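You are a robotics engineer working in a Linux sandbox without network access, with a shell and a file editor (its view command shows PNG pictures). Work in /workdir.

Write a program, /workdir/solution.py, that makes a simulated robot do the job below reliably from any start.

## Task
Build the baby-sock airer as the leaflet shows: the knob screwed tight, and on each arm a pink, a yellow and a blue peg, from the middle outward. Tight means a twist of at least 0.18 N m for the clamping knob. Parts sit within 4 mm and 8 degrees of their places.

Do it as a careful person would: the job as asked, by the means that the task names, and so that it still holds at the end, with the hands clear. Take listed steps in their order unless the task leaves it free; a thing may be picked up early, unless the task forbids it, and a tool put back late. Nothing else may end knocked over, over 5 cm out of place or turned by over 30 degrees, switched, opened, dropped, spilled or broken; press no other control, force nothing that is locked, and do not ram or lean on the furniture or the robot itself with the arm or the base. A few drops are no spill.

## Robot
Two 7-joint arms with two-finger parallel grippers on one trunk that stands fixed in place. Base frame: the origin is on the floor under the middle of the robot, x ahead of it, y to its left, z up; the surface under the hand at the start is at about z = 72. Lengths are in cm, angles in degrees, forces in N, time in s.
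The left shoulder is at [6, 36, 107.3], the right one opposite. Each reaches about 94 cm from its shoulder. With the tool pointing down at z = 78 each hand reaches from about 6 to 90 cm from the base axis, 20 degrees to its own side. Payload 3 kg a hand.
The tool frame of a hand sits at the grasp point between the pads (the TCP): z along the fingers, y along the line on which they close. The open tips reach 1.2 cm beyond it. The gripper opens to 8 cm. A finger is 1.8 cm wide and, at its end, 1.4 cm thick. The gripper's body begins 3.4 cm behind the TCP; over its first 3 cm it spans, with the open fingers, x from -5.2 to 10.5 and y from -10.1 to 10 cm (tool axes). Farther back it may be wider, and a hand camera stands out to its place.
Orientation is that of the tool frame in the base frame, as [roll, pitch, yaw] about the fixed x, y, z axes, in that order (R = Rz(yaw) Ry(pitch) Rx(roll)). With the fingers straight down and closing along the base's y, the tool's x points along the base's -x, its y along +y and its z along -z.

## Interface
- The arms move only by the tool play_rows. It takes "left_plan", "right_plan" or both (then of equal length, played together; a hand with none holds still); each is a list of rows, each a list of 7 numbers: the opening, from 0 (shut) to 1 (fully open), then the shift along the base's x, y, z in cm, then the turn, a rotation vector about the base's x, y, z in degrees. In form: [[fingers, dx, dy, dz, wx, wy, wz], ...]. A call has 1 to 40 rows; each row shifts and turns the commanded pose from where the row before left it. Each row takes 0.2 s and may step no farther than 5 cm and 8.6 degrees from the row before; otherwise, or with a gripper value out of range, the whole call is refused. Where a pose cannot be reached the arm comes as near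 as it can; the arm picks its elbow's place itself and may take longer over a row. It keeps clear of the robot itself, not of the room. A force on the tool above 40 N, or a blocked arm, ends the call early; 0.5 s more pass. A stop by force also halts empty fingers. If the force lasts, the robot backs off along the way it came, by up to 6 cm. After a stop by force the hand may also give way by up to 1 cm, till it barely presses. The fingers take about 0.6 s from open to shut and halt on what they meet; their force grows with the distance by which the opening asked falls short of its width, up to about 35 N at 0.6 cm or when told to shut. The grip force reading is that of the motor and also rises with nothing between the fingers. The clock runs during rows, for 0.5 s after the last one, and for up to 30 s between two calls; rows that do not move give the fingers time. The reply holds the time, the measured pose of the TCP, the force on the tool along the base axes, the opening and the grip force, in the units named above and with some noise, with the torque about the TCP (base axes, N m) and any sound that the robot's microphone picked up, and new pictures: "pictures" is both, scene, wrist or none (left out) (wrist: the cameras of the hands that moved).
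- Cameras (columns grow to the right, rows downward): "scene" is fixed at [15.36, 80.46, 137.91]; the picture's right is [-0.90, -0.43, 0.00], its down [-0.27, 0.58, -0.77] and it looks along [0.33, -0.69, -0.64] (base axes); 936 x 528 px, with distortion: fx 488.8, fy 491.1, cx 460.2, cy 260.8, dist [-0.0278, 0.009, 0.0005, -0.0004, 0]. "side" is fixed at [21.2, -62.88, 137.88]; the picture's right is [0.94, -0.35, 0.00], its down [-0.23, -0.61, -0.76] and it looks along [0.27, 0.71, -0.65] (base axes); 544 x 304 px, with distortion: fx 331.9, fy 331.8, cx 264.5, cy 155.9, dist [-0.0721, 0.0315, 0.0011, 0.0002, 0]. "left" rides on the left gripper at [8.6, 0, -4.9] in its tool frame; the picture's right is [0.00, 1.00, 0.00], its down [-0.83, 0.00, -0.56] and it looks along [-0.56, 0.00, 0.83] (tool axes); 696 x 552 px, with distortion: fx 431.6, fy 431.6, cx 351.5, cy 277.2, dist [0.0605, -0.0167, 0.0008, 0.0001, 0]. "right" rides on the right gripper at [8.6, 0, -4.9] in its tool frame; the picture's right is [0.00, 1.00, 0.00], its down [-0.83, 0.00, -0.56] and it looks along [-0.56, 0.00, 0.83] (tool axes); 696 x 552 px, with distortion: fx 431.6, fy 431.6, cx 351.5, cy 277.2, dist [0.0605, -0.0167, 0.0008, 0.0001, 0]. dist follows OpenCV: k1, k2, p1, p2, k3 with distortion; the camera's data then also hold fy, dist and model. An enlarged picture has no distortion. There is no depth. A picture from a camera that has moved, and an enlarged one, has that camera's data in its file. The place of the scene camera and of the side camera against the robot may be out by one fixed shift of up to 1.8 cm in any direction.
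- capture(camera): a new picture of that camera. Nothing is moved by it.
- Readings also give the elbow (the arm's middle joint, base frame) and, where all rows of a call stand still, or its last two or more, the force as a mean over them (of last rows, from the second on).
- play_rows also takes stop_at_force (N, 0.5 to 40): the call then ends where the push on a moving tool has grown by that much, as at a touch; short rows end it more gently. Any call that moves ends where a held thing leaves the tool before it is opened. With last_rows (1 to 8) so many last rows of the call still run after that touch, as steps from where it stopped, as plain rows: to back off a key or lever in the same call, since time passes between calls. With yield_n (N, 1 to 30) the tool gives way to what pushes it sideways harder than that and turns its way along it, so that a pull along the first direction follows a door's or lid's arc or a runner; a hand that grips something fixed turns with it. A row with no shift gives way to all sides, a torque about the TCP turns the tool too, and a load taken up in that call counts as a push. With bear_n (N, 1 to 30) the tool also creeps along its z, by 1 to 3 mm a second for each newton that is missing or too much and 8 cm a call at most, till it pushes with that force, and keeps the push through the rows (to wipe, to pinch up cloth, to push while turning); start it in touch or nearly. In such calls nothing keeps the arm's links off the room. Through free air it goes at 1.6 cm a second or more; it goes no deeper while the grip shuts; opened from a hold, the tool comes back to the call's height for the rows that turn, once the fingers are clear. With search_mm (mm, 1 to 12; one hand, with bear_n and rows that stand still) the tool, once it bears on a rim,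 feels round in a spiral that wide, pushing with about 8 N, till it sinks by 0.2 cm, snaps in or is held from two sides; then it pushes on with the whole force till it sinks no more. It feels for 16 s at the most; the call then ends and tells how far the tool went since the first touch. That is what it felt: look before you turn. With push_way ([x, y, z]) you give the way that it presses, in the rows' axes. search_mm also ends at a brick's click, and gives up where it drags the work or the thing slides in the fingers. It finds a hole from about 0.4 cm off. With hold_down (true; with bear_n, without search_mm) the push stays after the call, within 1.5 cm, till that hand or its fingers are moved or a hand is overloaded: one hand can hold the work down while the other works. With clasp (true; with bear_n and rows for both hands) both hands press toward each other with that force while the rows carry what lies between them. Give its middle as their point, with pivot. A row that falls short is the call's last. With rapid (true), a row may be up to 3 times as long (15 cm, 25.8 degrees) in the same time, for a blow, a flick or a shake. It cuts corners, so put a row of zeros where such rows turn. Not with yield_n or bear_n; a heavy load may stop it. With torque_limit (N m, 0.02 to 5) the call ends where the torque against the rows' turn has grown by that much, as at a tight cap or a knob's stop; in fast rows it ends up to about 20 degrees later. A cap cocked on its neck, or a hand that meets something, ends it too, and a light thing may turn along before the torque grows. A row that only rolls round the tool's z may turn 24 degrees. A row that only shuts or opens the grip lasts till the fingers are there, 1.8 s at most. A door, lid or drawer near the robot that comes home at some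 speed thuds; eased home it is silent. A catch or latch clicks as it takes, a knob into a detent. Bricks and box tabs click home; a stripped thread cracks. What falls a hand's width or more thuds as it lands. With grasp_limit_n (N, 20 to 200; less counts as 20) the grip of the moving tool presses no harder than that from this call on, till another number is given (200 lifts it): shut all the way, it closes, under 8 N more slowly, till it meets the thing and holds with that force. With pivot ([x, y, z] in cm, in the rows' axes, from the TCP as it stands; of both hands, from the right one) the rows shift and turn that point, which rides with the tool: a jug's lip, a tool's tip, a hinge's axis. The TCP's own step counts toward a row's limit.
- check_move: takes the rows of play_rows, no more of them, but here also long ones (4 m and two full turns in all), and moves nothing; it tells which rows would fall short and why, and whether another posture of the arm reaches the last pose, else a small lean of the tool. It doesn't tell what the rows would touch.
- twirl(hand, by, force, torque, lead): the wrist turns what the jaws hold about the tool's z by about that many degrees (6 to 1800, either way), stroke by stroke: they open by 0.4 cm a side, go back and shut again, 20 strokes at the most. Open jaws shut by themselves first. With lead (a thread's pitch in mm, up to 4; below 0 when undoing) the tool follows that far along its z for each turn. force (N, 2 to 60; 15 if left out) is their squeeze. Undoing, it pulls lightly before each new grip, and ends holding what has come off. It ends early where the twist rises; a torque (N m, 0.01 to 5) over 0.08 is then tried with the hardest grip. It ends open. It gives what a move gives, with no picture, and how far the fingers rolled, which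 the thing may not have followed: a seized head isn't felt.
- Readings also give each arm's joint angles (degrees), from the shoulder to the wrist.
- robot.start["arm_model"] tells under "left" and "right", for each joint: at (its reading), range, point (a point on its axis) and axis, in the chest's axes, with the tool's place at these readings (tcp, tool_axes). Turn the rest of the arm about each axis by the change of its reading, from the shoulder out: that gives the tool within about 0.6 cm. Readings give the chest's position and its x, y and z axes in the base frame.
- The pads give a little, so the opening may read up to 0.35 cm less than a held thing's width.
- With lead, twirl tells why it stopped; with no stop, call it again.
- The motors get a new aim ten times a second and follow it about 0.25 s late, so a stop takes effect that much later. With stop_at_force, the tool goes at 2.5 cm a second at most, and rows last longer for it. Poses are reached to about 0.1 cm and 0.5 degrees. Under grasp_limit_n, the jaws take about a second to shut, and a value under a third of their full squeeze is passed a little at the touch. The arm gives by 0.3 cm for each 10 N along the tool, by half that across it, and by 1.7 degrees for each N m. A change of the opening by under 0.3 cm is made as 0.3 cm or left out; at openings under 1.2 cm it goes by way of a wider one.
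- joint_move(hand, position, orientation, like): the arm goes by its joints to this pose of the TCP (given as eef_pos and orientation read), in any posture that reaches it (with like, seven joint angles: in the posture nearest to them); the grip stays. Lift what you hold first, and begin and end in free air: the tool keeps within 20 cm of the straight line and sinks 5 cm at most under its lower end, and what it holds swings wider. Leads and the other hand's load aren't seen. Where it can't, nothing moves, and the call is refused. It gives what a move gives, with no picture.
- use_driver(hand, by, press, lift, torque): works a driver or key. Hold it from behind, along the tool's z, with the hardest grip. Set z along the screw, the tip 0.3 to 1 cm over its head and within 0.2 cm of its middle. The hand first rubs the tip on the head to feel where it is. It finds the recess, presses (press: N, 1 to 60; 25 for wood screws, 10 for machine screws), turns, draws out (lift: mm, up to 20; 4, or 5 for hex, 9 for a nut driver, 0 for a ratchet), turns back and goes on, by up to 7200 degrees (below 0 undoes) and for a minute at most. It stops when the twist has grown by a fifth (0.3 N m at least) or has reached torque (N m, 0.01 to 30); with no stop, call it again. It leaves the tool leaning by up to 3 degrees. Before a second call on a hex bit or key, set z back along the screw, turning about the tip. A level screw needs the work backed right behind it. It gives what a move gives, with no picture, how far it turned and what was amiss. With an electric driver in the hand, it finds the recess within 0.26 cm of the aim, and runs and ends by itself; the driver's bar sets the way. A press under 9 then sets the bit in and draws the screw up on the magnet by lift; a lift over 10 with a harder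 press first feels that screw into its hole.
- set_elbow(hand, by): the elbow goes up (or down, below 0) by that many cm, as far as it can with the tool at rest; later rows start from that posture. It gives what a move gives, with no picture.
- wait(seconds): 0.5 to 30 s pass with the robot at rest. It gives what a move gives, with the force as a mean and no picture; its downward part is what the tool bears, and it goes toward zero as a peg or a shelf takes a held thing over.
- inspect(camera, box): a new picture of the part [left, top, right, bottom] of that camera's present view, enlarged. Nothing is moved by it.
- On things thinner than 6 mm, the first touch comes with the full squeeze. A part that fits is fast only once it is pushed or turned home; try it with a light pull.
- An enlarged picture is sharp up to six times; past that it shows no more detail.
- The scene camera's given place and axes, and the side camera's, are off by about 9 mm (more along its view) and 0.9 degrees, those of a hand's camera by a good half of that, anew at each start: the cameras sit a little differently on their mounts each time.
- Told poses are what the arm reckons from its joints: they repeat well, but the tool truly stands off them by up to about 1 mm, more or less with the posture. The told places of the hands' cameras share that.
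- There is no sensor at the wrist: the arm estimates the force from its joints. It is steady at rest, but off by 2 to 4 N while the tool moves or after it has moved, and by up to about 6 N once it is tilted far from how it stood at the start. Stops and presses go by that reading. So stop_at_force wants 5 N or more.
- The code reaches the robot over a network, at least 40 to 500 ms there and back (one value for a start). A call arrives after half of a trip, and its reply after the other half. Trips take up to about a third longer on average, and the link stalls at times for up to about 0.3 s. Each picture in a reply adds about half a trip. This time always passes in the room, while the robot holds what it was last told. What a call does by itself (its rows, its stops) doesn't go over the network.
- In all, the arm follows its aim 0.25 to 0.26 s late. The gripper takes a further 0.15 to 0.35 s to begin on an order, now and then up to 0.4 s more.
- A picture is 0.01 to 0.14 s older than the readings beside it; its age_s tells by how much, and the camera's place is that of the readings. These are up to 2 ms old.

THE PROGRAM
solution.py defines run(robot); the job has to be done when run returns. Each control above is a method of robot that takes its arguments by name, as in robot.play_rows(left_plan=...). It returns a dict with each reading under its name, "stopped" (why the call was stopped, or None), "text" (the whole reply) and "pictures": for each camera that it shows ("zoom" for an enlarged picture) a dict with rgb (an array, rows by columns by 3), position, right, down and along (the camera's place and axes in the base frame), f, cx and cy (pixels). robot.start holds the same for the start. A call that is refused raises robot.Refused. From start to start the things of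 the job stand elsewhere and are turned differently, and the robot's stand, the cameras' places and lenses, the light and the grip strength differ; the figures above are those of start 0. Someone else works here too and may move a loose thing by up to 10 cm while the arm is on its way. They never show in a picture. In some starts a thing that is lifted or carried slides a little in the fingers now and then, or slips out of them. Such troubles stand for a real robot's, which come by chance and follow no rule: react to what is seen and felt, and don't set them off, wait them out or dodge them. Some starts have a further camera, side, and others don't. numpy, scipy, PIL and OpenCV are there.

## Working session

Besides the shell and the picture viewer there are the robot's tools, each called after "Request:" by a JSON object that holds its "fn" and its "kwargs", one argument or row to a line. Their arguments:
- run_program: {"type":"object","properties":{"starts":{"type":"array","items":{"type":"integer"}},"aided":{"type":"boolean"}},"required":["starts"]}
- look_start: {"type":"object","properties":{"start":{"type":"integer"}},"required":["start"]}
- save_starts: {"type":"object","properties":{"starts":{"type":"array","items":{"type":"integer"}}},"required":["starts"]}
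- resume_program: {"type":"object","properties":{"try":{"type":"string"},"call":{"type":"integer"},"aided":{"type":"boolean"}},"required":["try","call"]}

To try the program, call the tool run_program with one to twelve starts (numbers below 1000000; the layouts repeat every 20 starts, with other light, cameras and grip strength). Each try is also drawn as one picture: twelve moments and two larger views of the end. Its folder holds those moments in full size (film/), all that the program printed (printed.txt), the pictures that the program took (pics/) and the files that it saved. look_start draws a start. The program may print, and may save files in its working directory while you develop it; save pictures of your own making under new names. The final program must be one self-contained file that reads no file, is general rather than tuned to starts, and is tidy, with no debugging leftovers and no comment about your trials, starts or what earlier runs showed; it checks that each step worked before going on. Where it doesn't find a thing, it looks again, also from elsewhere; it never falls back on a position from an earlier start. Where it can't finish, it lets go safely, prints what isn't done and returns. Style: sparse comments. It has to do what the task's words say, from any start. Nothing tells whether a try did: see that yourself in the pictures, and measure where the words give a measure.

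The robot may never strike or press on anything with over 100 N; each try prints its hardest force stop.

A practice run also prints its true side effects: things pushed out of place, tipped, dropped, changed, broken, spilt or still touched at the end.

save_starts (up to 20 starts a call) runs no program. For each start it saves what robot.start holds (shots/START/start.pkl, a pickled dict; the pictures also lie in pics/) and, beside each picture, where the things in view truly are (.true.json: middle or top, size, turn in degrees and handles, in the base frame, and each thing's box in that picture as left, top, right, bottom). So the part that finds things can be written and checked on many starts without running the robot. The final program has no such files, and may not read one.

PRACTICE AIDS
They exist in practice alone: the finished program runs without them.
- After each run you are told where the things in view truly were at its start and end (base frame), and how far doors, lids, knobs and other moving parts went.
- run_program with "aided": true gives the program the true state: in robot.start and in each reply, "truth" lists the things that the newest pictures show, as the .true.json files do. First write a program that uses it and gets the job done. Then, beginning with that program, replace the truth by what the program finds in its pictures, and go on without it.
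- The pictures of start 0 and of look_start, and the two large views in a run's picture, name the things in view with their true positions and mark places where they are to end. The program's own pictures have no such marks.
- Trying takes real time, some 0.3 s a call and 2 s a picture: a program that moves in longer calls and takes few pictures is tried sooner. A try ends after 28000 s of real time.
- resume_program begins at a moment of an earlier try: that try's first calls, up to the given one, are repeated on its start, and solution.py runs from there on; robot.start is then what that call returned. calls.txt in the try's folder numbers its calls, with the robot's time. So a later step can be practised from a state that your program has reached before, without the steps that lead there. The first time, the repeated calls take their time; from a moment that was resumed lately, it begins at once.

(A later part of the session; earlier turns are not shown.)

```bash
cd /workdir && wc -l src/*.py && cat src/80_build.py
```

```text
   15 src/00_head.py
   23 src/05_dev.py
   57 src/10_geom.py
  240 src/20_shapes.py
  262 src/30_vision.py
   67 src/40_kin.py
  188 src/50_hand.py
   88 src/60_parts.py
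  258 src/70_world.py
  765 src/80_build.py
 1963 total

# ---------------------------------------------------------------- building

class Joint:
    """How a part goes onto its support.

    seats: its possible final poses on the support. marks: heights over the seat
    at which it enters something, the first being where it first may touch.
    tip: the point of the part that has to be aimed.
    """

    def __init__(self, support, seats, marks, tip=(0, 0, 0), sight=0.8):
        self.support, self.seats, self.marks = support, seats, marks
        self.tip, self.sight = np.array(tip, float), sight
        self.seat, self.short, self.part = seats[0], 0.0, None

    def goal(self, height=0.0):
        return self.support.pose @ self.seat @ shift(z=height)

    def has(self, part):
        """Whether the part is in this joint, if only partly."""
        offset = apply(inv(self.goal()), part.pose[:3, 3])
        return norm(offset[:2]) < 0.8 and -1 < offset[2] < self.marks[0] + 0.3


SMALL_LEANS, ALL_LEANS = (0, 12, 22), (0, 12, 22, 32, 40, 47, 54, 65)
Option = namedtuple("Option", "cost hand part grasp width joint seat short spare", defaults=[0.0, 1.3])


class Builder:
    def __init__(self, robot):
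        self.hands = self.left, self.right = Hand(robot, "left"), Hand(robot, "right")
        self.left.other, self.right.other = self.right, self.left
        self.table = Table()
        self.busy, self.front = self.left, np.inf

    # -- moving about

    def move_both(self, goals):
        routes = [hand.route(goal) for hand, goal in zip(self.hands, goals)]
        count = max(map(len, routes)) + 1
        for first in range(0, count, 40):
            plans = {}
            for hand, route in zip(self.hands, routes):
                plans.update(hand.plan((route + [route[-1]] * count)[first:min(first + 40, count)]))
            if self.left.call("play_rows", **plans)["stopped"]:
                raise Setback("a hand was stopped on its way")

    def room_for(self, hand, pose, opening, without=(), touching=()):
        """The least spare room of the fingers and of the hand's body at this pose."""
        finger = FINGER_POINTS + EY * opening / 2
        fingers = apply(pose, np.vstack([finger, finger * [1, -1, 1]]))
        return min(self.table.clearance(fingers, [*without, *touching]),
                   self.table.clearance(hand.body(pose), without) - 0.4)

    def headroom(self, hand, pose, without=()):
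        """The least spare room of the hand's body as it comes down to this pose."""
        points = (hand.body(pose) + np.arange(1, 19)[:, None, None] * EZ).reshape(-1, 3)
        low = points[:, 2] <= max(self.table.height + 21, points[:, 2].min())
        return self.table.clearance(points[low], without)

    def is_free(self, hand, poses, margin):
        held = [hand.holds] if hand.holds else []
        for pose in poses:
            if self.room_for(hand, pose, max(hand.width, hand.opening), held) < margin:
                return False
            for part in held:
                if self.table.clearance(apply(pose @ part.local, part.shape.points[::3]), held) < margin:
                    return False
        return True

    def way_to(self, hand, goal):
        """Up, across and down, no higher than the things between demand."""
        start = hand.aim
        base, free = min(start[2, 3], goal[2, 3]), []
        for z in np.arange(base, max(base, self.table.height + 42) + 1, 2.0):
            over_start, over_goal = (shift(z=max(0, z - pose[2, 3])) @ pose for pose in (start, goal))
            up = rows_between(start, over_start) if z > start[2, 3] + 0.01 else []
            down = rows_between(over_goal, goal, pace=3.0) if z > goal[2, 3] + 0.01 else []
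            across = hand.route(over_goal, over_start)
            between = [nudge(a, gap(a, b) / 2) for a, b in zip([over_start] + across, across)]
            if self.is_free(hand, between + across[:-1], 1.8):
                free.append(up + across + down)
                if len(free) == 3 or hand.arm.reaches(across):
                    return free[0 if len(free) == 3 else -1]
        return free[0] if free else up + across + down

    def go(self, hand, goal, last=()):
        """Travel to the goal, and on through the poses last."""
        self.make_way(hand, goal)
        if hand.twisted() and not hand.holds:
            self.back_off(hand)
        for _ in range(2):
            way = [*self.way_to(hand, goal), *last]
            before = way[-2] if len(way) > 1 else hand.aim
            way.insert(-1, nudge(before, gap(before, way[-1]) * 0.8))
            stopped = hand.follow(way)
            self.check_hold(hand)
            miss = gap(hand.pose, way[-1])
            if norm(miss[:3]) < 0.6 and norm(miss[3:]) < 2.5:
                return
            self.back_off(hand)
            if stopped:
                break
        raise Setback(f"the {hand.name} hand did not get there ({stopped or 'out of reach'})")

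    def intrusion(self, pose):
        """How far the hand reaches toward the leaflet, which leans back behind the foot."""
        x, _, z = (apply(pose, BODY_POINTS[::7]) - (self.front, 0, self.table.height)).T
        return np.max((x - 0.57 * z)[z < 29], initial=0)

    def back_off(self, hand):
        up = shift(z=max(0, self.table.height + 34 - hand.aim[2, 3])) @ hand.aim
        if hand.arm.reaches(up):
            hand.follow(rows_between(hand.aim, up))
        hand.follow(rows_between(hand.aim, hand.eased(up[2, 3])))
        self.check_hold(hand)
        hand.untwist()

    def park(self, hand, aside=50):
        goal = shift(40, aside * hand.side, self.table.height + 36) @ DOWN
        for _ in range(2):
            hand.follow(self.way_to(hand, goal))
            self.check_hold(hand)
            if norm(gap(hand.pose, goal)[:3]) < 3:
                return
            self.back_off(hand)

    def make_way(self, hand, goal):
        other = hand.other
        if (goal[1, 3] - other.pose[1, 3]) * hand.side < 40:
            aside = np.clip(goal[1, 3] * other.side + 48, 50, 66)
            if other.pose[1, 3] * other.side < aside - 3:
                self.park(other, aside)

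    def check_hold(self, hand):
        part = hand.holds
        if part and abs(hand.width - part.width) > 0.6:
            part.lose()
            hand.holds = None
            log("DROP", part.name, part.middle)  #DEV
            raise Setback(f"the {part.name} left the fingers")

    # -- looking

    def calibrate(self, hand, views, parts):
        """Find how the camera sits on the hand, from its fingers and from parts seen in all views."""
        mount, table = hand.mount, self.table
        pairs = [(view, marks, ()) for view in views for marks in FINGER_MARKS]
        pairs += [(view, p.shape, table.screens(view, p.shape, p.pose, [p])) for view in views for p in parts]
        first = 7 + 7 * len(views)
        poses = [table.standing(p.pose, p.kind.height) for p in parts]

        def placed(x):
            return [shift(z=x[6]) @ nudge(pose, step) for pose, step in zip(poses, x[first:].reshape(-1, 6))]

        def locate(x):
            seat, errors = nudge(mount, x[:6]), x[7:first].reshape(-1, 7)
            local = [inv(CAMERA @ seat) @ shift(y=side * (view.width / 2 + error[6]))
                     for view, error in zip(views, errors) for side in (1, -1)]
            cameras = [inv(nudge(view.told @ seat, error)) for view, error in zip(views, errors)]
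            return local + [camera @ pose for camera in cameras for pose in placed(x)]

        sigma = [0.5, 0.5, 0.7, 0.4, 0.4, 0.4, 0.1] + ([0.04] * 6 + [0.01]) * len(views)
        sigma += [0.4, 0.4, 0.03, 0.1, 0.1, 1] * len(parts)
        x, _, hits = solve(pairs, locate, sigma, 0.8 if parts else 0.5)
        hand.mount = nudge(mount, x[:6])
        for view in views:
            view.pose = view.told @ hand.mount
        for part, pose in zip(parts, placed(x)):
            part.pose = pose
        log("calibrate", hand.name, gap(np.eye(4), hand.mount), x[6:7], np.array([h.mean() if len(h) else 0 for h in hits]))  #DEV
        return table.height + x[6]

    def find_fingers(self, hand, view):
        """A first guess at the camera's seat, from where the fingers show."""
        field = edge_directions(view, 3.0)
        steps = np.arange(-1.2, 1.21, 0.08)
        offsets = np.float32(list(itertools.product(steps, steps, np.arange(-2.1, 2.11, 0.15))))
        scores = np.zeros(len(offsets))
        for marks, side in zip(FINGER_MARKS, (1, -1)):
            local = inv(CAMERA) @ shift(y=side * view.width / 2)
            points = np.float32(apply(local, marks.points[::3]))
            along = view.pixels(points + 0.01 * marks.along[::3] @ local[:3, :3].T) - view.pixels(points)
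            ny, nx = unit(along).T * [[-1], [1]]
            values = cv2.remap(field, np.float32(view.pixels(points - offsets[:, None])), None, cv2.INTER_NEAREST)
            scores += values.reshape(len(offsets), -1) @ np.c_[nx * nx - ny * ny, 2 * nx * ny].ravel()
        hand.mount = shift(*offsets[scores.argmax()])
        self.calibrate(hand, [view], [])

    def survey(self):
        """Calibrate the hands' cameras and find all the parts."""
        table = self.table
        views = {hand: [] for hand in self.hands}
        targets = {self.left: np.array([48, 30, table.height]), self.right: np.array([48, -20, table.height])}
        self.move_both([hand.viewpoint(targets[hand], 53, lean=29) for hand in self.hands])
        for hand in self.hands:
            view = hand.look()
            hand.wood = wood_tone(view)[0]
            self.find_fingers(hand, view)
            views[hand].append(view)
        table.take_stock(views[self.left] + views[self.right], 0.72)
        marks = {self.left: table.named("dish") + table.named("hub"), self.right: table.named("arm")}
        targets.update({hand: np.mean([p.middle for p in parts], axis=0) for hand, parts in marks.items() if parts})
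        for yaw, opening in ((65, 3.0), (-50, 7.0)):
            self.left.opening = self.right.opening = opening
            self.move_both([hand.viewpoint(targets[hand], distance, yaw, 10)
                            for hand, distance in zip(self.hands, (41, 34))])
            for hand in self.hands:
                views[hand].append(hand.look())
        table.height = np.mean([self.calibrate(hand, views[hand], marks[hand] + table.named("foot"))
                                for hand in self.hands])
        table.take_stock(views[self.left] + views[self.right], 0.62)
        table.find_tray(views[self.left])
        table.find_rack(views[self.right])
        for p in table.parts: log("part", p.name, p.middle, round(yaw_of(p.pose), 1), round(tilt_of(p.pose), 1))  #DEV
        self.complete_stock()
        self.front = table.named("foot")[0].middle[0] + 15

    def complete_stock(self):
        """Look from other places for whatever is missing, at last also for fallen parts."""
        table = self.table
        for y, x in itertools.product((38, -25, 5, 55, -45), (42, 56)):
            if not table.missing():
                return
            log("NOTE missing", table.missing())  #DEV
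            for hand, pose in self.lookouts(np.array([x, y, table.height]), 48, (29, 20))[:1]:
                views = [self.look_from(hand, pose)]
                table.take_stock(views, 0.62)
                if "mast" in table.missing():
                    table.find_tray(views)
                if any(KINDS[name].shape is PEG for name in table.missing()):
                    table.find_rack(views)
        while table.missing():
            kind = KINDS[table.missing()[0]]
            stand = table.rack if kind.shape in (ARM, PEG) else table.tray
            part = Part(kind, shift(48, 0, table.height) if stand is None else stand)
            part.lose()
            table.parts.append(part)
            self.find(part)

    def lookouts(self, target, distance, leans, hands=()):
        """Reachable poses from which a free hand sees the target, the easiest first."""
        found = []
        for hand in hands or [hand for hand in self.hands if not hand.holds]:
            poses = [hand.viewpoint(target, distance, yaw, lean) for yaw in range(-180, 180, 30) for lean in leans]
            joints, costs = hand.arm.inverse(poses)
            for pose, wrist, cost in zip(poses, joints[:, 6], costs):
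                if np.isinf(cost) or self.intrusion(pose):
                    continue
                if min(self.room_for(hand, pose, 8), self.headroom(hand, pose)) > 2:
                    hidden = hidden_by(self.table.solids(), target + square(2, 2), (pose @ CAMERA)[:3, 3]).mean()
                    cost += 4 * hidden + abs(wrist - hand.joints[6]) / 150 + hand.crossing(pose)
                    found.append((cost, hand, pose))
        return [entry[1:] for entry in sorted(found, key=lambda entry: entry[0])]

    def look_from(self, hand, pose, points=None):
        hand.opening = 8.0
        self.go(hand, pose)
        return hand.look(points)

    def look_around(self, hand, target, size):
        """Close pictures of the target from two sides."""
        views, frame = [], target + size * np.vstack([np.eye(3), -np.eye(3)])
        for _ in range(2):
            for _, pose in self.lookouts(target, 26, (0,), [hand]) + self.lookouts(target, 38, (0, 10), [hand]):
                if all(view.pose[:3, 2] @ (pose @ CAMERA)[:3, 2] < 0.8 for view in views):
                    views.append(self.look_from(hand, pose, frame))
                    break
        return views

    def find(self, part, niches=()):
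        """Look for a part that is not where it should be, ever farther from there."""
        table, shape = self.table, part.shape
        log("find", part.name, part.middle); dev_table(table, part, niches)  #DEV
        size = norm(shape.high - shape.low) / 2 + 4
        for step in ((0, 0), (0, 16), (0, -16), (-10, 0), (12, 0), (0, 36), (0, -36)):
            for hand, pose in self.lookouts(np.r_[part.middle[:2] + step, table.height + 3], 38, (29, 20))[:1]:
                above = self.look_from(hand, pose)
                guesses = table.suspects(above, part, [part.home, *niches])
                for _ in range(2):
                    if not guesses:
                        break
                    spots = np.array([apply(guess, shape.middle) for guess in guesses])
                    near = norm(spots - spots[0], axis=1) < size
                    views = [above] + self.look_around(hand, spots[0], size)
                    pose = table.identify(views, part, list(itertools.compress(guesses, near))[:8])
                    if pose is not None:
                        part.pose, part.lost = pose, False
                        log("FOUND", part.name, part.middle, "tilt", round(tilt_of(pose)), "yaw", round(yaw_of(pose)))  #DEV
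< truncated lines 302-480 >
...pose, seat)) for angle in (-3, 3)]
        base = self.table.refit(views, support, (0.2, 0.2, 0.12, 1, 1, 1.5), square(1, 0.2, (0, -0.2, 0.2)), swung, seat)
        if base.share > support.kind.match:
            support.pose = base.pose
        return base.share > support.kind.match

    def sight(self, hand, joint, wanted):
        """Measure the held part, and its joint from so many sides; returns whether the joint was there."""
        part, views, held = hand.holds, [], False
        for pose in self.vantages(hand, joint)[:3]:
            self.go(hand, shift(z=1.5) @ pose, [pose])
            target = apply(joint.goal(joint.marks[0]), joint.tip)
            view = hand.look(np.vstack([apply(part.pose, part.shape.corners), target + square(2.5, 2.5)]))
            held |= self.check_grasp(hand, view)
            view.fingers.append((part.shape, part.pose))
            if self.check_support([*views, view], joint):
                views.append(view)
            if held and len(views) >= wanted:
                break
        return bool(views)

    def aim_at(self, hand, joint, height):
        """The pose to ask of the tool for the part to be this high over its seat."""
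        return nudge(hand.aim, gap(hand.pose, joint.goal(height) @ inv(hand.holds.local)))

    def tip_error(self, hand, joint):
        return apply(inv(joint.goal()) @ hand.holds.pose, joint.tip) - joint.tip

    def lower(self, hand, joint, end, force=5):
        """Lower the part along the joint's axis, slowly where it enters something."""
        height = self.tip_error(hand, joint)[2]
        poses = []
        while height > end:
            slow = [mark + 0.25 for mark in (*joint.marks, 0) if height > mark - 0.25]
            height = max(end, height - 0.5, min(height - 0.15, max(slow, default=height)))
            poses.append(self.aim_at(hand, joint, height))
        hand.follow(poses or [hand.aim], stop_at_force=force)
        self.check_hold(hand)
        log("  lower", self.tip_error(hand, joint), hand.force)  #DEV
        return self.tip_error(hand, joint)[2]

    def vantages(self, hand, joint):
        """Poses near the joint from which the camera sees it past the held part, the best first."""
        part, support, table = hand.holds, joint.support, self.table
        over = joint.goal(joint.marks[0] + joint.sight) @ inv(part.local)
        side = unit(over[:3, 1] * (1, 1, 0))
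        near = norm((support.shape.points - joint.seat[:3, 3])[:, :2], axis=1) < 3.5
        view, ranked = View(hand.robot.start["pictures"][hand.name]), []
        for x, y, z in itertools.product((0, 3, 6.3, 9), (0, 4.5, -4.5), (0, 3)):
            offset = x * np.cross(side, EZ) + y * side + z * EZ
            pose = shift(*offset) @ over
            if not offset.any() or (self.is_free(hand, [pose], 0.7) and not self.intrusion(pose)):
                view.pose = pose @ CAMERA @ hand.mount
                screens = [(part.shape, pose @ part.local), *hand.fingers(pose),
                           *table.screens(view, support.shape, support.pose, [part, support])]
                seen = near[Trace(view, support.shape, inv(view.pose) @ support.pose, screens).index].sum()
                ranked.append((norm(offset) - min(seen, 70) / 3, pose))
        poses, apart = [pose for _, pose in sorted(ranked, key=lambda entry: entry[0])], []
        for pose in itertools.compress(poses, np.isfinite(hand.arm.inverse(poses)[1])):
            if all(norm(gap(pose, other)[:2]) > 4 for other in apart):
                apart.append(pose)
        return apart or [over]

    def line_up(self, hand, joint):
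        for height in (0.55, 0.42, 0.3):
            error = self.tip_error(hand, joint)
            way = rows_between(hand.aim, self.aim_at(hand, joint, error[2]), pace=3) if norm(error[:2]) > 1 else []
            goal = self.aim_at(hand, joint, joint.marks[0] + height)
            hand.follow(way + rows_between(way[-1] if way else hand.aim, goal, pace=1.5))
            self.check_hold(hand)
            log("  line up", self.tip_error(hand, joint))  #DEV
            if norm(self.tip_error(hand, joint)[:2]) < 0.07:
                break

    def tenon_enters(self, hand, joint):
        """Dip an arm's tenon into its mortise; where it catches, the arm swivels in the fingers instead."""
        self.lower(hand, joint, joint.marks[0] - 0.8, force=7)
        self.check_grasp(hand, hand.look(apply(hand.holds.pose, ARM.corners)))
        log("  tenon", self.tip_error(hand, joint))  #DEV
        return self.tip_error(hand, joint)[2] < joint.marks[0] - 0.4

    def sink(self, hand, joint):
        """Lower the held part until it is seated, or until its support guides it the rest of the way."""
        shape, force = hand.holds.shape, 5
        rest = THREAD if shape is KNOB else joint.short
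        for _ in range(4):
            height = self.lower(hand, joint, rest + (0.05 if shape is PEG else -0.15), force)
            if height < rest + 0.25:
                break
            if shape is PEG and height < PEG_NECK + 0.4:
                log("JIGGLE", _)  #DEV
                hand.jiggle()
            elif force == 5:
                force = 7
            else:
                return False
        # A peg that still stands on its neck drops in once it is let go, or else is taken again.
        return True

    def insert(self, hand, joint):
        part = hand.holds
        for attempt in range(4):
            if not self.sight(hand, joint, 2 if attempt or part.shape is ARM else 1):
                self.find_airer()
                continue
            self.line_up(hand, joint)
            if (part.shape is not ARM or self.tenon_enters(hand, joint)) and self.sink(hand, joint):
                return
            log("NOTE caught", part.name)  #DEV
            lift = joint.marks[0] + joint.sight - self.tip_error(hand, joint)[2]
            hand.follow(rows_between(hand.aim, shift(*joint.goal()[:3, 2] * lift) @ hand.aim, pace=1.0))
            self.check_hold(hand)
        raise Setback(f"the {part.name} does not go in")

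    def let_go(self, hand, support):
        part, hand.holds = hand.holds, None
        part.attach(support)
        hand.grip(part.width + 0.95)
        return part

    def set_down(self, hand, place):
        """Lay the held part down at this pose, or else on what is under it."""
        goal = place @ inv(hand.holds.local)
        with contextlib.suppress(Setback):
            self.go(hand, shift(z=8) @ goal)
        if hand.holds:
            low = shift(z=goal[2, 3] - hand.aim[2, 3]) @ hand.aim
            hand.follow(rows_between(hand.aim, low, pace=0.5), stop_at_force=6)
            self.let_go(hand, None).lose()
            hand.rise(6)

    def standoff(self, hand, part, joint):
        """How high the part stands over its seat in a new picture (inf: it is not there)."""
        part.local = joint.seat
        view = hand.look(np.vstack([apply(part.pose, part.shape.corners), joint.goal()[:3, 3] + square(3, 3)]))
        if part.shape is PEG:
            self.check_support([view], joint)
            result = self.table.refit_peg(view, part)
        else:
            sagging = [part.pose @ turn(y=a) for a in (2, 4, 6, -2) if part.shape is ARM]
            offsets = square(0.6, 0.2, np.arange(0, joint.marks[0], 0.2))
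            result = self.table.refit([view], part, (0.15, 0.15, 0.1, 3, 3, 3), offsets, sagging, np.zeros(3))
        offset = gap(np.eye(4), inv(joint.goal()) @ result.pose)
        log("  seated", offset, round(result.share, 2))  #DEV
        if result.share < 0.55:
            return np.inf
        part.pose = result.pose
        return offset[2]

    def release(self, hand, joint):
        part = self.let_go(hand, joint.support)
        hand.rise(7 if part.shape in (DISH, MAST, HUB) else 4)
        height = self.standoff(hand, part, joint)
        if np.isinf(height):
            part.lose()
        if height > 0.35:
            part.attach(None)
            raise Setback(f"the {part.name} is not in its place")

    def twirl(self, hand, way, most):
        """Turn the knob until something stops it; returns how far, and why."""
        rolled, why = 0.0, ""
        for _ in range(8):
            limit = {"torque": TIGHT} if way > 0 else {}
            reply = hand.call("twirl", hand=hand.name, by=way * float(np.clip(most - rolled, 90, 1300)),
                              force=30, lead=way * PITCH, **limit)
            hand.aim, hand.opening = hand.pose, hand.width
            rolled, why = rolled + abs(reply.get("fingers rolled", 0)), reply["stopped"] or ""
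            if "torque asked" in why or rolled > most - 30:
                break
        return rolled, why

    def screw(self, hand, joint):
        """Turn the knob down its stud until it clamps the arms; undo it if it binds early."""
        part = self.let_go(hand, joint.support)
        (point, _, depth, _), axis = part.kind.sites[0], joint.goal(THREAD)
        upright = axis @ shift(*point) @ turn(z=yaw_of(inv(axis) @ hand.pose @ DOWN)) @ DOWN @ shift(z=-depth)
        hand.follow(rows_between(hand.aim, upright) + [upright])
        full = 3600 * THREAD / PITCH
        rolled, why = self.twirl(hand, 1, 2 * full)
        home = self.standoff(hand, part, joint) < 0.3 or abs(rolled - full) < 300
        if not home:
            self.twirl(hand, -1, min(rolled, full) + 180)
            hand.grip(part.width + 0.95)
        hand.rise(6)
        self.back_off(hand)
        if not home:
            part.lose()
            raise Setback("the knob does not take the thread")
        if "torque asked" not in why:
            raise Impasse("the knob is screwed down but does not tighten")

    def restage(self, part, joints):
        """Lay a part that no hand can take to its place where and how one can."""
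        table, found = self.table, part.pose
        dev_table(table, part)  #DEV
        lying = shift(*-part.middle[:2], TRAY_FLOOR - apply(found, part.shape.points)[:, 2].min()) @ found
        ground, reach = Part(part.kind, np.eye(4)), norm(part.shape.high - part.shape.low) / 2 + 1
        spots = [spot for spot in np.array([47, 0, table.height]) + square(50, 10) if abs(spot[0] - 47) < 11
                 and table.clearance(spot + square(reach, 0.5, (1, 2, 6, 15)), [part]) > 0.4]
        for spot in sorted(spots, key=lambda spot: norm(spot - part.middle)):
            for place in turned(shift(*spot), 6):
                part.pose = place @ lying
                onward = self.choose([part], joints)
                part.pose = found
                option = onward and self.choose([part], [Joint(ground, [place @ lying], [0])])
                if option:
                    log("NOTE restage", spot)  #DEV
                    self.take(option)
                    self.set_down(option.hand, option.seat)
                    return
        raise Impasse(f"no hand can take the {part.name} to its place")

    def mount(self, name, joints):
        """Put one part of this name into one of the joints."""
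        log("=====", name)  #DEV
        parts = [part for part in self.table.named(name) if not part.seated]
        niches = [joint.goal(height) for joint in joints for height in (0, *joint.marks)]
        trouble = f"the {name} cannot be brought to its place"
        for _ in range(9):
            try:
                for part in parts:
                    if part.lost:
                        self.find(part, niches)
                begun = [([part], [joint]) for part in parts for joint in joints if joint.has(part)]
                option = self.choose(*(begun[0] if begun else (parts, joints)))
                if not option:
                    self.restage(parts[0], joints)
                    continue
                hand, part, joint = option.hand, option.part, option.joint
                joint.seat, joint.short = option.seat, option.short
                self.take(option)
                self.insert(hand, joint)
                (self.screw if part.shape is KNOB else self.release)(hand, joint)
                part.seated, joint.part = True, part
                return
            except Setback as why:
                log("SETBACK", why)  #DEV
                trouble = why
                if self.busy.holds:
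                    self.set_down(self.busy, self.busy.holds.home)
        raise Impasse(trouble)

    def fill(self, name, *joints):
        while not all(joint.part for joint in joints):
            self.mount(name, [joint for joint in joints if not joint.part])
        return [joint.part for joint in joints]

    def build(self):
        self.survey()
        foot = self.table.named("foot")[0]
        self.fill("dish", Joint(foot, turned(shift(z=FOOT_TOP), 8), [SOCKET_TOP - FOOT_TOP], sight=9))
        foot.seated = True
        socket = Joint(foot, turned(shift(z=SOCKET_FLOOR), 4), [SOCKET_TOP - SOCKET_FLOOR])
        mast, = self.fill("mast", socket)
        spigot = Joint(mast, turned(shift(z=COLLAR_TOP), 4), [STUD_TOP - COLLAR_TOP, SPIGOT_TOP - COLLAR_TOP], sight=3)
        hub, = self.fill("hub", spigot)
        mortises = [Joint(hub, [seat @ shift(x=MORTISE)], [2.0], (0, 0, -2), sight=1.5)
                    for seat in turned(shift(z=HUB_TOP), 4)]
        arms = self.fill("arm", *mortises)
        clamp = COLLAR_TOP + HUB_TOP + ARM_TOP
        self.fill("knob", Joint(mast, turned(shift(z=clamp), 6), [STUD_TOP - clamp, THREAD], sight=3))
        # The knob draws the parts flat onto their seats, and may turn the foot a little.
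        for joint in (socket, spigot, *mortises):
            joint.part.local = joint.seat @ turn(z=yaw_of(inv(joint.seat) @ joint.part.local))
        self.find_airer()
        slots = {colour: [Joint(arm, turned(shift(x, 0, ARM_TOP), 2), [PEG_TIP, PEG_NECK], (0, 0, -PEG_TIP))
                          for arm in arms] for colour, x in SLOTS.items()}
        for _ in range(3):
            for colour, joints in slots.items():
                self.fill(f"{colour} peg", *joints)
            if self.look_over(sum(slots.values(), [])):
                return
        raise Impasse("not all pegs stay in their slots")

    def withdraw(self):
        for hand in (self.busy, self.busy.other):
            with contextlib.suppress(Setback):
                if hand.holds:
                    self.set_down(hand, hand.holds.home)
                self.park(hand)

    def undone(self):
        left = {name: count - sum(part.seated for part in self.table.named(name)) for name, count in NEEDED.items()}
        return ", ".join(f"{count} x {name}" for name, count in left.items() if count and name != "foot")


def run(robot):
    builder = Builder(robot)
    try:
        builder.build()
    except (Setback, Impasse) as why:
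        print(f"Not finished: {why}. Still to be fitted: {builder.undone()}.")
        log("NOTE Not finished:", why)  #DEV
    finally:
        builder.withdraw()
    dev_end(builder)  #DEV
```

```bash
cd /workdir && sed -n 300,482p src/80_build.py
```

```text
    def find_airer(self):
        return any(self.table.refit_airer(view) for view in self.overviews())

    def look_over(self, joints):
        """Check that each joint still has its peg; returns whether all do."""
        for view in self.overviews():
            joints = [j for j in joints if colour_share([view], j.part.kind.colour, apply(j.part.pose, PEG_FACE)) < 0.2]
            log("NOTE doubtful", [j.part.name for j in joints])  #DEV
            if not joints:
                return True
        for joint in joints:
            joint.part.lose()
            joint.part = None
        return False

    # -- taking and placing

    def effort(self, hand, poses):
        """How awkward it is for the hand to come down to each pose, and its wrist angle there."""
        flat = poses.reshape(-1, 4, 4)
        joints, awkward = hand.arm.inverse(np.r_[flat, shift(z=7) @ flat])
        cost = awkward.reshape(2, -1).max(0)
        cost += [tilt_of(pose @ DOWN) / 20 + hand.crossing(pose) + self.intrusion(pose) for pose in flat]
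        return cost.reshape(poses.shape[:-2]), joints[:len(flat), 6].reshape(poses.shape[:-2])

    def options(self, parts, joints, leans):
        """Ways to take one of the parts to one of the joints, the easiest first."""
        kind, found = parts[0].kind, []
        grasps, widths, costs = map(np.array, zip(*kind.grasps({*leans, *(-lean for lean in leans)})))
        places = [(joint, seat) for joint in joints for seat in joint.seats]
        starts = np.array([part.pose @ grasps for part in parts])
        ends = np.array([joint.support.pose @ seat @ grasps for joint, seat in places])
        for hand in self.hands:
            (picks, wrists), (puts, end_wrists) = self.effort(hand, starts), self.effort(hand, ends)
            for (p, part), (g, grasp) in itertools.product(enumerate(parts), enumerate(grasps)):
                cost = costs[g] + picks[p, g] + abs(wrists[p, g] - hand.joints[6]) / 200
                cost += 1.5 * (hand is not self.busy)
                cost += sum(3 * (norm(gap(starts[p, g], tried)[3:]) < 15) for tried in part.tried)
                totals = cost + puts[:, g] + np.abs(end_wrists[:, g] - wrists[p, g]) / 200
                found += [Option(total, hand, part, grasp, widths[g], *place) for total, place in zip(totals, places)
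                          if np.isfinite(total) and tilt_of(starts[p, g] @ DOWN) < 55]
        return sorted(found, key=lambda option: option.cost)

    def with_room(self, options):
        """The first option that leaves room for the hand, if need be by letting go short of the seat."""
        rooms = {}

        def fits(hand, pose, opening, part, taking):
            key = hand, pose.tobytes()
            if key not in rooms:
                rooms[key] = (self.room_for(hand, pose, min(8, opening), [part] * (not taking), [part]) > 0.12
                              and self.headroom(hand, pose, [part]) > 1.1)
            return rooms[key]

        concessions = ((0, 1.3), (0, 0.7), (0.4, 1.0), (0.9, 1.0), (1.6, 0.7))
        for (short, spare), option, back in itertools.product(concessions, options, (0, 0.12, 0.25)):
            hand, part = option.hand, option.part
            start = shift(z=back) @ part.pose @ option.grasp
            grasp = inv(part.pose) @ start
            end = shift(z=short) @ option.joint.support.pose @ option.seat @ grasp
            if fits(hand, start, option.width + spare, part, True) and fits(hand, end, option.width + 0.8, part, False):
                cost = option.cost + 3 * short + 2 * (1.3 - spare)
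                return option._replace(grasp=grasp, short=short, spare=spare, cost=cost)
        return None

    def choose(self, parts, joints):
        """The next move, such that the parts and joints that remain pair off well too."""
        for leans in (SMALL_LEANS, ALL_LEANS):
            options = self.options(parts, joints, leans)
            pairs = [[self.with_room([o for o in options if o.part is part and o.joint is joint])
                      for joint in joints] for part in parts]
            rows, columns = linear_sum_assignment([[o.cost if o else 1e3 for o in row] for row in pairs])
            if all(pairs[r][c] for r, c in zip(rows, columns)):
                break
        best = min(filter(None, (pairs[r][c] for r, c in zip(rows, columns))), key=lambda o: o.cost, default=None)
        if best: log("choose", best.part.name, best.hand.name, round(best.cost, 2), "lean", round(tilt_of(best.part.pose @ best.grasp @ DOWN)), round(tilt_of(best.grasp @ DOWN)), "yaw", round(yaw_of(best.grasp)), "site", best.grasp[:3, 3], "spare", best.spare, "short", best.short)  #DEV
        return best

    def reach_for(self, option):
        """Look at the part from just above it, and put the open fingers round it."""
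        hand, part, grasp = option.hand, option.part, option.grasp
        hand.opening = min(8.0, option.width + option.spare)
        hover = shift(z=7 if part.shape in (DISH, MAST) else 4)
        for _ in range(3):
            self.go(hand, hover @ part.pose @ grasp)
            corners = np.maximum(part.shape.corners * 2, [-9, -9, 0]) if part.hangs else part.shape.corners
            view = hand.look(apply(part.pose, corners))
            sigma = (0.3, 0.3, 0.15, 0.05, 0.05, 0.01) if part.hangs else (0.3, 0.3, 0.15, 0.7, 0.7, 1)
            result = self.table.refit([view], part, sigma, square(1.4, 0.2))
            if result.share < min(0.6, part.kind.match):
                part.lose()
                raise Setback(f"the {part.name} is not where it was")
            moved = norm(apply(result.pose, part.shape.middle) - part.middle)
            part.pose = result.pose
            if moved < 0.6:
                break
        goal = part.pose @ grasp
        near = shift(z=hover[2, 3] - 2) @ goal
        way = rows_between(hand.aim, near, pace=0.5) + rows_between(near, goal, pace=0.5)
        stopped = hand.follow(way, stop_at_force=8)
        log("  grasp miss", gap(hand.pose, goal))  #DEV
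        if norm(gap(hand.pose, goal)[:3]) > 0.35:
            hand.rise(hover[2, 3])
            raise Setback(f"the fingers did not get round the {part.name} ({stopped})")

    def close_on(self, option):
        hand, part, opening = option.hand, option.part, option.hand.opening
        hand.grip(0)
        if abs(hand.width + 0.1 - option.width) > 0.35:
            hand.grip(opening)
            hand.rise(6)
            part.lose()
            raise Setback(f"the fingers missed the {part.name}")
        part.home = part.pose
        part.site = min((site[0] for site in part.kind.sites), key=lambda point: norm(point - option.grasp[:3, 3]))
        part.attach(hand)
        part.local = shift(y=-apply(part.local, part.site)[1]) @ part.local
        hand.holds, part.width = part, hand.width

    def take(self, option):
        self.busy, hand, part = option.hand, option.hand, option.part
        part.tried.append(part.pose @ option.grasp)
        self.make_way(hand, option.joint.goal())
        self.reach_for(option)
        if self.table.straddles_rim(part):
            self.work_loose(option)
        else:
            self.close_on(option)
        draw = 7.5 if part.hangs else 3.0 if part.shape is MAST else 2.4
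        hand.follow([shift(z=z) @ hand.aim for z in (0.3, *np.arange(1.0, draw + 1, 1.3))])
        self.check_hold(hand)
        dev_drop(self, option)  #DEV

    def work_loose(self, option):
        """Hold a wedged part up a little, until the tray's own weight has drawn the tray off it."""
        hand, low = option.hand, option.hand.aim
        up = rows_between(low, shift(z=1) @ low, pace=0.25)
        hand.follow(up)
        empty = hand.load(1)
        hand.follow(rows_between(hand.aim, low, pace=0.25))
        self.close_on(option)
        hand.follow(up)
        load = laden = hand.load(1)
        for _ in range(40):
            self.check_hold(hand)
            log("NOTE wedged", empty, load)  #DEV
            if load < max(empty + 0.9, laden - 1.5):
                return
            load = hand.load(30)
        hand.follow(rows_between(hand.aim, low, pace=0.25))
        self.let_go(hand, None)
        hand.rise(6)
        raise Impasse(f"the {option.part.name} is stuck on the tray")

    def check_grasp(self, hand, view):
        """Measure how the held part sits in the fingers; it may have slid between the pads."""
        part, axes = hand.holds, hand.pose[:3, :3]
        swung = [nudge(part.pose, np.r_[0, 0, 0, angle * axes[:, 1]], apply(hand.pose, 0.5 * EZ))
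                 for angle in range(-30, 31, 3)]
        slid = square(1.5, 0.15)[:, [0, 2, 1]] @ axes.T
        sigma = (0.2, 0.2, 0.2, 3, 3, 12) if part.shape is PEG else (0.12, 0.12, 0.15, 1.5, 1.5, 1.5)
        held = self.table.refit([view], part, sigma, slid, swung, part.site)
        if held.share > part.kind.match:
            part.pose = held.pose
        return held.share > part.kind.match

    def check_support(self, views, joint):
        support, seat = joint.support, joint.seat[:3, 3]
        swung = [nudge(support.pose, np.r_[0, 0, 0, 0, 0, angle], apply(support.pose, seat)) for angle in (-3, 3)]
        base = self.table.refit(views, support, (0.2, 0.2, 0.12, 1, 1, 1.5), square(1, 0.2, (0, -0.2, 0.2)), swung, seat)
        if base.share > support.kind.match:
            support.pose = base.pose
        return base.share > support.kind.match

    def sight(self, hand, joint, wanted):
        """Measure the held part, and its joint from so many sides; returns whether the joint was there."""
        part, views, held = hand.holds, [], False
        for pose in self.vantages(hand, joint)[:3]:
            self.go(hand, shift(z=1.5) @ pose, [pose])
            target = apply(joint.goal(joint.marks[0]), joint.tip)
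            view = hand.look(np.vstack([apply(part.pose, part.shape.corners), target + square(2.5, 2.5)]))
            held |= self.check_grasp(hand, view)
```

```bash
cd /workdir && sed -n 1,110p runs/027_start20/log.txt | cut -c1-220; ls runs/027_start20 runs/027_start20/pics | head -30
```

```text
[1 2]     . play_ l 7 [ 53.58  29.98 116.61] F [ 0.6 -0.1 -2. ] w 7.99 q [  5   5   1  96   3 108   6]  
[2 2] calibrate left [-0.08 -0.71 -1.33 -0.09  0.06  0.  ] [0.] [0.99 0.99]
[3 2] calibrate right [ 0.25 -0.22  0.53 -0.06  0.3   0.73] [0.] [0.95 0.95]
[3 2]   fit 2 detect foot share 0.91 of 289 moved [-0.   -0.07 -0.09  0.34  0.06 -1.95] at [46.74  9.09 74.21]
[3 2]   fit 2 detect foot share 0.91 of 289 moved [-0.   -0.07 -0.09  0.34  0.04  3.48] at [46.74  9.09 74.21]
[3 2]   fit 2 detect foot share 0.92 of 290 moved [-0.   -0.08 -0.09  0.33  0.08 -7.4 ] at [46.74  9.09 74.21]
[3 2]   fit 3 detect foot share 0.94 of 282 moved [-0.01 -0.03  0.04  0.42  0.44 -2.03] at [46.47  9.57 74.34]
[3 2]   fit 3 detect foot share 0.94 of 283 moved [-0.01 -0.03  0.04  0.44  0.42  3.44] at [46.47  9.57 74.34]
[3 2]   fit 3 detect foot share 0.94 of 283 moved [-0.01 -0.03  0.04  0.46  0.4   8.92] at [46.47  9.57 74.34]
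[3 2]   fit 2 detect dish share 0.76 of 380 moved [-0.19  0.02 -0.08 -0.94  0.2  -0.02] at [46.12 43.94 73.31]
[3 2]   fit 2 detect hub share 0.91 of 344 moved [ 0.01  0.13 -0.03 -0.72  0.29 -0.8 ] at [33.76 49.29 73.57]
[3 2]   fit 2 detect hub share 0.91 of 344 moved [ 0.01  0.13 -0.03 -0.75  0.28 -6.77] at [33.76 49.29 73.57]
[3 2]   fit 2 detect hub share 0.92 of 344 moved [ 0.01 -0.12 -0.03 -0.67  0.36 11.19] at [33.76 49.29 73.57]
[3 2]   fit 2 detect knob share 0.83 of 225 moved [ 0.07  0.05 -0.02 -0.32 -0.33 -0.15] at [51.01 32.15 73.57]
[3 2]   fit 3 detect arm share 0.98 of 385 moved [-0.05  0.13  0.02  5.18 -1.31  2.59] at [ 49.86 -11.18  74.41]
[3 2]   fit 3 detect arm share 0.98 of 385 moved [-0.05  0.13  0.02  5.24 -1.02 -3.6 ] at [ 49.86 -11.18  74.41]
[3 2]   fit 3 detect arm share 0.69 of 381 moved [-0.06  0.14  0.    4.2  -0.69  2.54] at [ 49.35 -11.16  74.39]
[3 2]   fit 3 detect arm share 0.98 of 383 moved [-0.02 -0.04  0.03  0.87 -0.75  2.73] at [ 49.45 -17.3   74.42]
[3 2]   fit 3 detect arm share 0.98 of 383 moved [-0.02 -0.04  0.03  0.91 -0.7  -3.47] at [ 49.45 -17.3   74.42]
[3 2]   fit 3 detect arm share 0.68 of 382 moved [-0.03 -0.    0.01  1.22 -0.19  2.64] at [ 48.94 -17.26  74.4 ]
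[3 2]   fit 3 detect arm share 0.99 of 384 moved [-0.02  0.08  0.03 -1.88 -0.6   2.89] at [ 49.06 -23.35  74.42]
[3 2]   fit 3 detect arm share 0.99 of 384 moved [-0.02  0.08  0.03 -1.85 -0.7  -3.31] at [ 49.06 -23.35  74.42]
[3 2]   fit 3 detect arm share 0.70 of 382 moved [-0.03  0.1   0.01 -2.07  0.03 -3.58] at [ 48.55 -23.33  74.4 ]
[3 2]   fit 3 detect arm share 0.99 of 382 moved [-0.01 -0.08 -0.01 -4.54 -0.06  2.98] at [ 48.67 -29.42  74.38]
[3 2]   fit 3 detect arm share 0.99 of 382 moved [-0.01 -0.08 -0.01 -4.53 -0.31 -3.22] at [ 48.67 -29.42  74.38]
[3 2]   fit 3 detect arm share 0.61 of 382 moved [-0.02 -0.01 -0.01 -3.05  0.02 -3.53] at [ 48.16 -29.36  74.38]
[4 13]     . play_ l 10 [ 37.67  41.71 106.01] F [ 0.6  0.1 -0.2] w 2.95 q [-10 -37  -4 154   6  69  50]  
[7 18]     . play_ l 15 [ 36.52  50.68 106.08] F [ 0.1 -0.6  0. ] w 6.95 q [  6 -39 -24 152 -25  70 -53]  
[9 18] calibrate left [-0.11 -0.74 -1.33 -0.21  0.14 -0.01] [-0.28] [0.99 0.99 1.   1.   1.   0.98 0.76 0.89 0.92 0.76 0.86 0.   0.78 0.85 0.38]
[9 18] calibrate right [ 0.3  -0.26  0.56 -0.39  0.08  0.86] [0.04] [0.95 0.93 0.98 0.98 0.94 0.93 0.99 0.93 0.98 0.95 0.94 0.79 0.99 0.97 0.97 0.49 0.93 0.96 0.88 0.98 0.  ]
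[9 18]   detect tray 0.74 mast 0.77 [32.9  31.35 72.38]
[9 18]   detect tray 0.74 mast 0.19 [49.91 49.07 72.38]
[9 18]   fit 3 rack share 0.75 of 358 moved [0. 0. 0. 0. 0. 0.] at [ 35.17 -19.5   78.73]
[9 18]   fit 3 rack share 0.84 of 358 moved [0. 0. 0. 0. 0. 0.] at [ 35.13 -19.49  78.79]
[9 18]   fit 3 rack share 0.41 of 358 moved [0. 0. 0. 0. 0. 0.] at [ 35.17 -19.41  78.84]
[9 18]   detect slot (-2.8, -10) pink 1.0
[9 18]   detect slot (-2.8, -6) yellow 0.7037037037037037
[9 18]   detect slot (-2.8, -2) blue 1.0
[9 18]   detect slot (-2.8, 2) pink 1.0
[9 18]   detect slot (-2.8, 6) yellow 1.0
[9 18]   detect slot (-2.8, 10) blue 1.0
[9 18]   detect slot (2.8, -10) pink 1.0
[9 18]   detect slot (2.8, -6) yellow 0.8888888888888888
[9 18]   detect slot (2.8, -2) blue 1.0
[9 18]   detect slot (2.8, 2) pink 1.0
[9 18]   detect slot (2.8, 6) yellow 1.0
[9 18]   detect slot (2.8, 10) blue 1.0
[9 18] part foot [46.87  9.28 74.34] 70.2 0.1
[9 18] part dish [46.25 44.05 73.12] -0.0 0.0
[9 18] part hub [33.83 49.44 73.33] 83.1 0.1
[9 18] part knob [51.01 32.15 73.57] -0.2 0.5
[9 18] part arm [ 49.31 -23.5   74.43] -3.9 0.1
[9 18] part arm [ 48.91 -29.49  74.41] -3.9 0.1
[9 18] part arm [ 49.72 -17.51  74.44] -3.9 0.1
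[9 18] part arm [ 50.14 -11.5   74.44] -3.9 0.2
[9 18] part mast [32.76 31.57 80.71] 1.9 0.5
[9 18] part pink peg [ 31.57 -29.24  76.33] 85.8 0.0
[9 18] part yellow peg [ 31.86 -25.26  76.33] 85.8 0.0
[9 18] part blue peg [ 32.16 -21.27  76.33] 85.8 0.0
[9 18] part pink peg [ 32.45 -17.28  76.33] 85.8 0.0
[9 18] part yellow peg [ 32.74 -13.29  76.33] 85.8 0.0
[9 18] part blue peg [33.04 -9.3  76.33] 85.8 0.0
[9 18] part pink peg [ 37.16 -29.65  76.33] 85.8 0.0
[9 18] part yellow peg [ 37.45 -25.67  76.33] 85.8 0.0
[9 18] part blue peg [ 37.74 -21.68  76.33] 85.8 0.0
[9 18] part pink peg [ 38.03 -17.69  76.33] 85.8 0.0
[9 18] part yellow peg [ 38.33 -13.7   76.33] 85.8 0.0
[9 18] part blue peg [38.62 -9.71 76.33] 85.8 0.0
[9 18] ===== dish
[9 18] choose dish left 0.19 lean 0 0 yaw 150 site [0.   0.   1.72] spare 1.3 short 0
[10 30]     . play_ r 8 [ 39.97 -49.97 107.92] F [-0.2  2.1 -0.8] w 7.04 q [ -5 -34 -16 149  -9  64 -14]  
[11 32]     . play_ l 7 [46.35 43.98 80.96] F [-1.1 -1.3  1.7] w 6.64 q [ 14  13 -22 153  17  16 -53]  
[12 32]   fit 12 dish share 0.97 of 379 moved [ 0.11 -0.05  0.08 -0.02  0.07  0.  ] at [46.36 44.   73.2 ]
[13 37]     . play_ l 15 [46.47 43.91 74.14] F [-0.2  0.4  1.1] w 6.64 q [  2  26  -7 148  28   6 -63]  
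[13 37]   grasp miss [-0.11  0.09 -0.1  -0.06  0.12  0.08]
[14 39]     . play_ l 1 [46.47 43.9  74.12] F [-0.2  0.6  1. ] w 5.51 q [  2  26  -7 148  28   6 -63]  
[15 40]     . play_ l 3 [46.37 43.88 76.4 ] F [ 0.1 -0.2 -3.2] w 5.51 q [  6  22 -11 150  26  10 -60]  
[16 44]     . play_ l 11 [48.96  6.73 90.5 ] F [0.5 0.2 0.2] w 5.51 q [ 47  10 -13 133   4  37 -18]  
[17 44]   fit 17 dish share 0.89 of 226 moved [-0.08  0.1   0.29 -0.05  0.04  0.  ] at [48.86  6.82 89.57]
[17 44]   fit 17 foot share 0.92 of 168 moved [ 0.13 -0.24 -0.27  0.12  0.09 -0.43] at [47.    9.03 74.07]
[18 47]     . play_ l 9 [47.2   8.95 78.76] F [0.6 2.  0.8] w 5.51 q [ 43  24  -8 137  10  20 -24]  
[18 47]   line up [-0.04  0.13  3.87]
[19 48]     . play_ l 1 [47.16  8.78 78.23] F [ 1.5 -0.6  0.7] w 5.51 q [ 43  25  -8 137  10  19 -24]  
[19 48]   line up [-0.01 -0.04  3.35]
[20 51]     . play_ l 12 [47.21  8.73 75.22] F [-0.5  0.9  0.9] w 5.51 q [ 43  30  -7 135  12  16 -26] stopped in row 11 (left hand): the force on the tool changed by as much as  
[20 51]   lower [ 0.06 -0.07  0.34] [-0.5  0.9  0.9]
[21 53]     . play_ l 4 [47.2   8.81 75.22] F [-0.1 -0.5 -0.9] w 5.51 q [ 43  30  -7 135  12  16 -26] stopped in row 4 (left hand): the force on the tool changed by as much as w 
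[21 53]   lower [0.02 0.   0.34] [-0.1 -0.5 -0.9]
[21 53] NOTE caught dish
[22 56]     . play_ l 12 [47.12  8.9  86.87] F [-0.9  0.6 -1.6] w 5.51 q [ 46  11 -12 139   4  30 -20]  
[23 58]     . play_ l 4 [49.05  6.6  89.85] F [2.  0.2 0.1] w 5.51 q [ 46  11 -12 133   4  36 -19]  
[24 58]   fit 24 dish share 0.89 of 227 moved [-0.    0.    0.   -0.23 -0.14  0.  ] at [48.93  6.69 88.94]
[24 58]   fit 24 foot share 0.93 of 162 moved [-0.   -0.02 -0.01  0.03  0.   -0.15] at [47.    9.01 74.05]
[25 60]     . play_ l 3 [52.5   9.46 86.86] F [-0.3  1.2  0.5] w 5.51 q [ 42  17 -12 130   6  34 -25]  
[26 60]   fit 26 dish share 0.90 of 227 moved [-0.   -0.    0.    0.01 -0.01  0.  ] at [52.39  9.54 85.92]
[26 60]   fit 24 foot share 0.90 of 281 moved [-0.   -0.   -0.    0.05  0.02 -0.19] at [47.    9.01 74.05]
[26 60]   fit 26 foot share 0.90 of 281 moved [-0.   -0.   -0.    0.05  0.02 -0.19] at [47.    9.01 74.05]
[27 63]     . play_ l 8 [47.15  8.95 78.75] F [0.  0.1 0.1] w 5.51 q [ 44  24  -9 137  10  20 -24]  
[27 63]   line up [-0.1   0.15  3.88]
[28 64]     . play_ l 1 [47.24  8.74 78.25] F [ 0.  -0.4  0.7] w 5.51 q [ 44  25  -9 136  10  20 -24]  
[28 64]   line up [ 0.06 -0.01  3.39]
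[29 67]     . play_ l 13 [47.19  8.72 75.2 ] F [ 0.  -0.8  1.1] w 5.51 q [ 42  30  -7 135  12  16 -26] stopped in row 12 (left hand): the force on the tool changed by as much as  
[29 67]   lower [ 0.03 -0.05  0.34] [ 0.  -0.8  1.1]
[30 69]     . play_ l 4 [47.21  8.82 75.21] F [-0.8  0.6  1.5] w 5.51 q [ 42  30  -7 135  12  16 -26] stopped in row 3 (left hand): the force on the tool changed by as much as w 
[30 69]   lower [0.02 0.05 0.35] [-0.8  0.6  1.5]
[30 69] NOTE caught dish
[31 72]     . play_ l 12 [47.11  8.88 86.84] F [ 0.5 -0.4 -0.9] w 5.51 q [ 46  11 -12 139   4  30 -20]  
[32 74]     . play_ l 4 [48.95  6.45 89.79] F [ 1.3 -0.5 -0.2] w 5.51 q [ 46  11 -11 133   3  36 -18]  
[33 74]   fit 33 dish share 0.88 of 227 moved [ 0.    0.    0.01 -0.13  0.04  0.  ] at [48.85  6.54 88.98]
[33 74]   fit 33 foot share 0.93 of 160 moved [-0.   -0.01  0.02  0.04  0.04  0.21] at [46.99  9.   74.07]
runs/027_start20:
calls.txt
film
film.png
fits.pkl
log.txt
pics
printed.txt
solution.py
tables.pkl
views.pkl

runs/027_start20/pics:
000_left.json
000_left.png
000_right.json
000_right.png
000_scene.json
000_scene.png
000_side.json
000_side.png
002_left.json
002_left.png
003_right.json
003_right.png
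006_left.json
006_left.png
007_right.json
007_right.png
009_left.json
```

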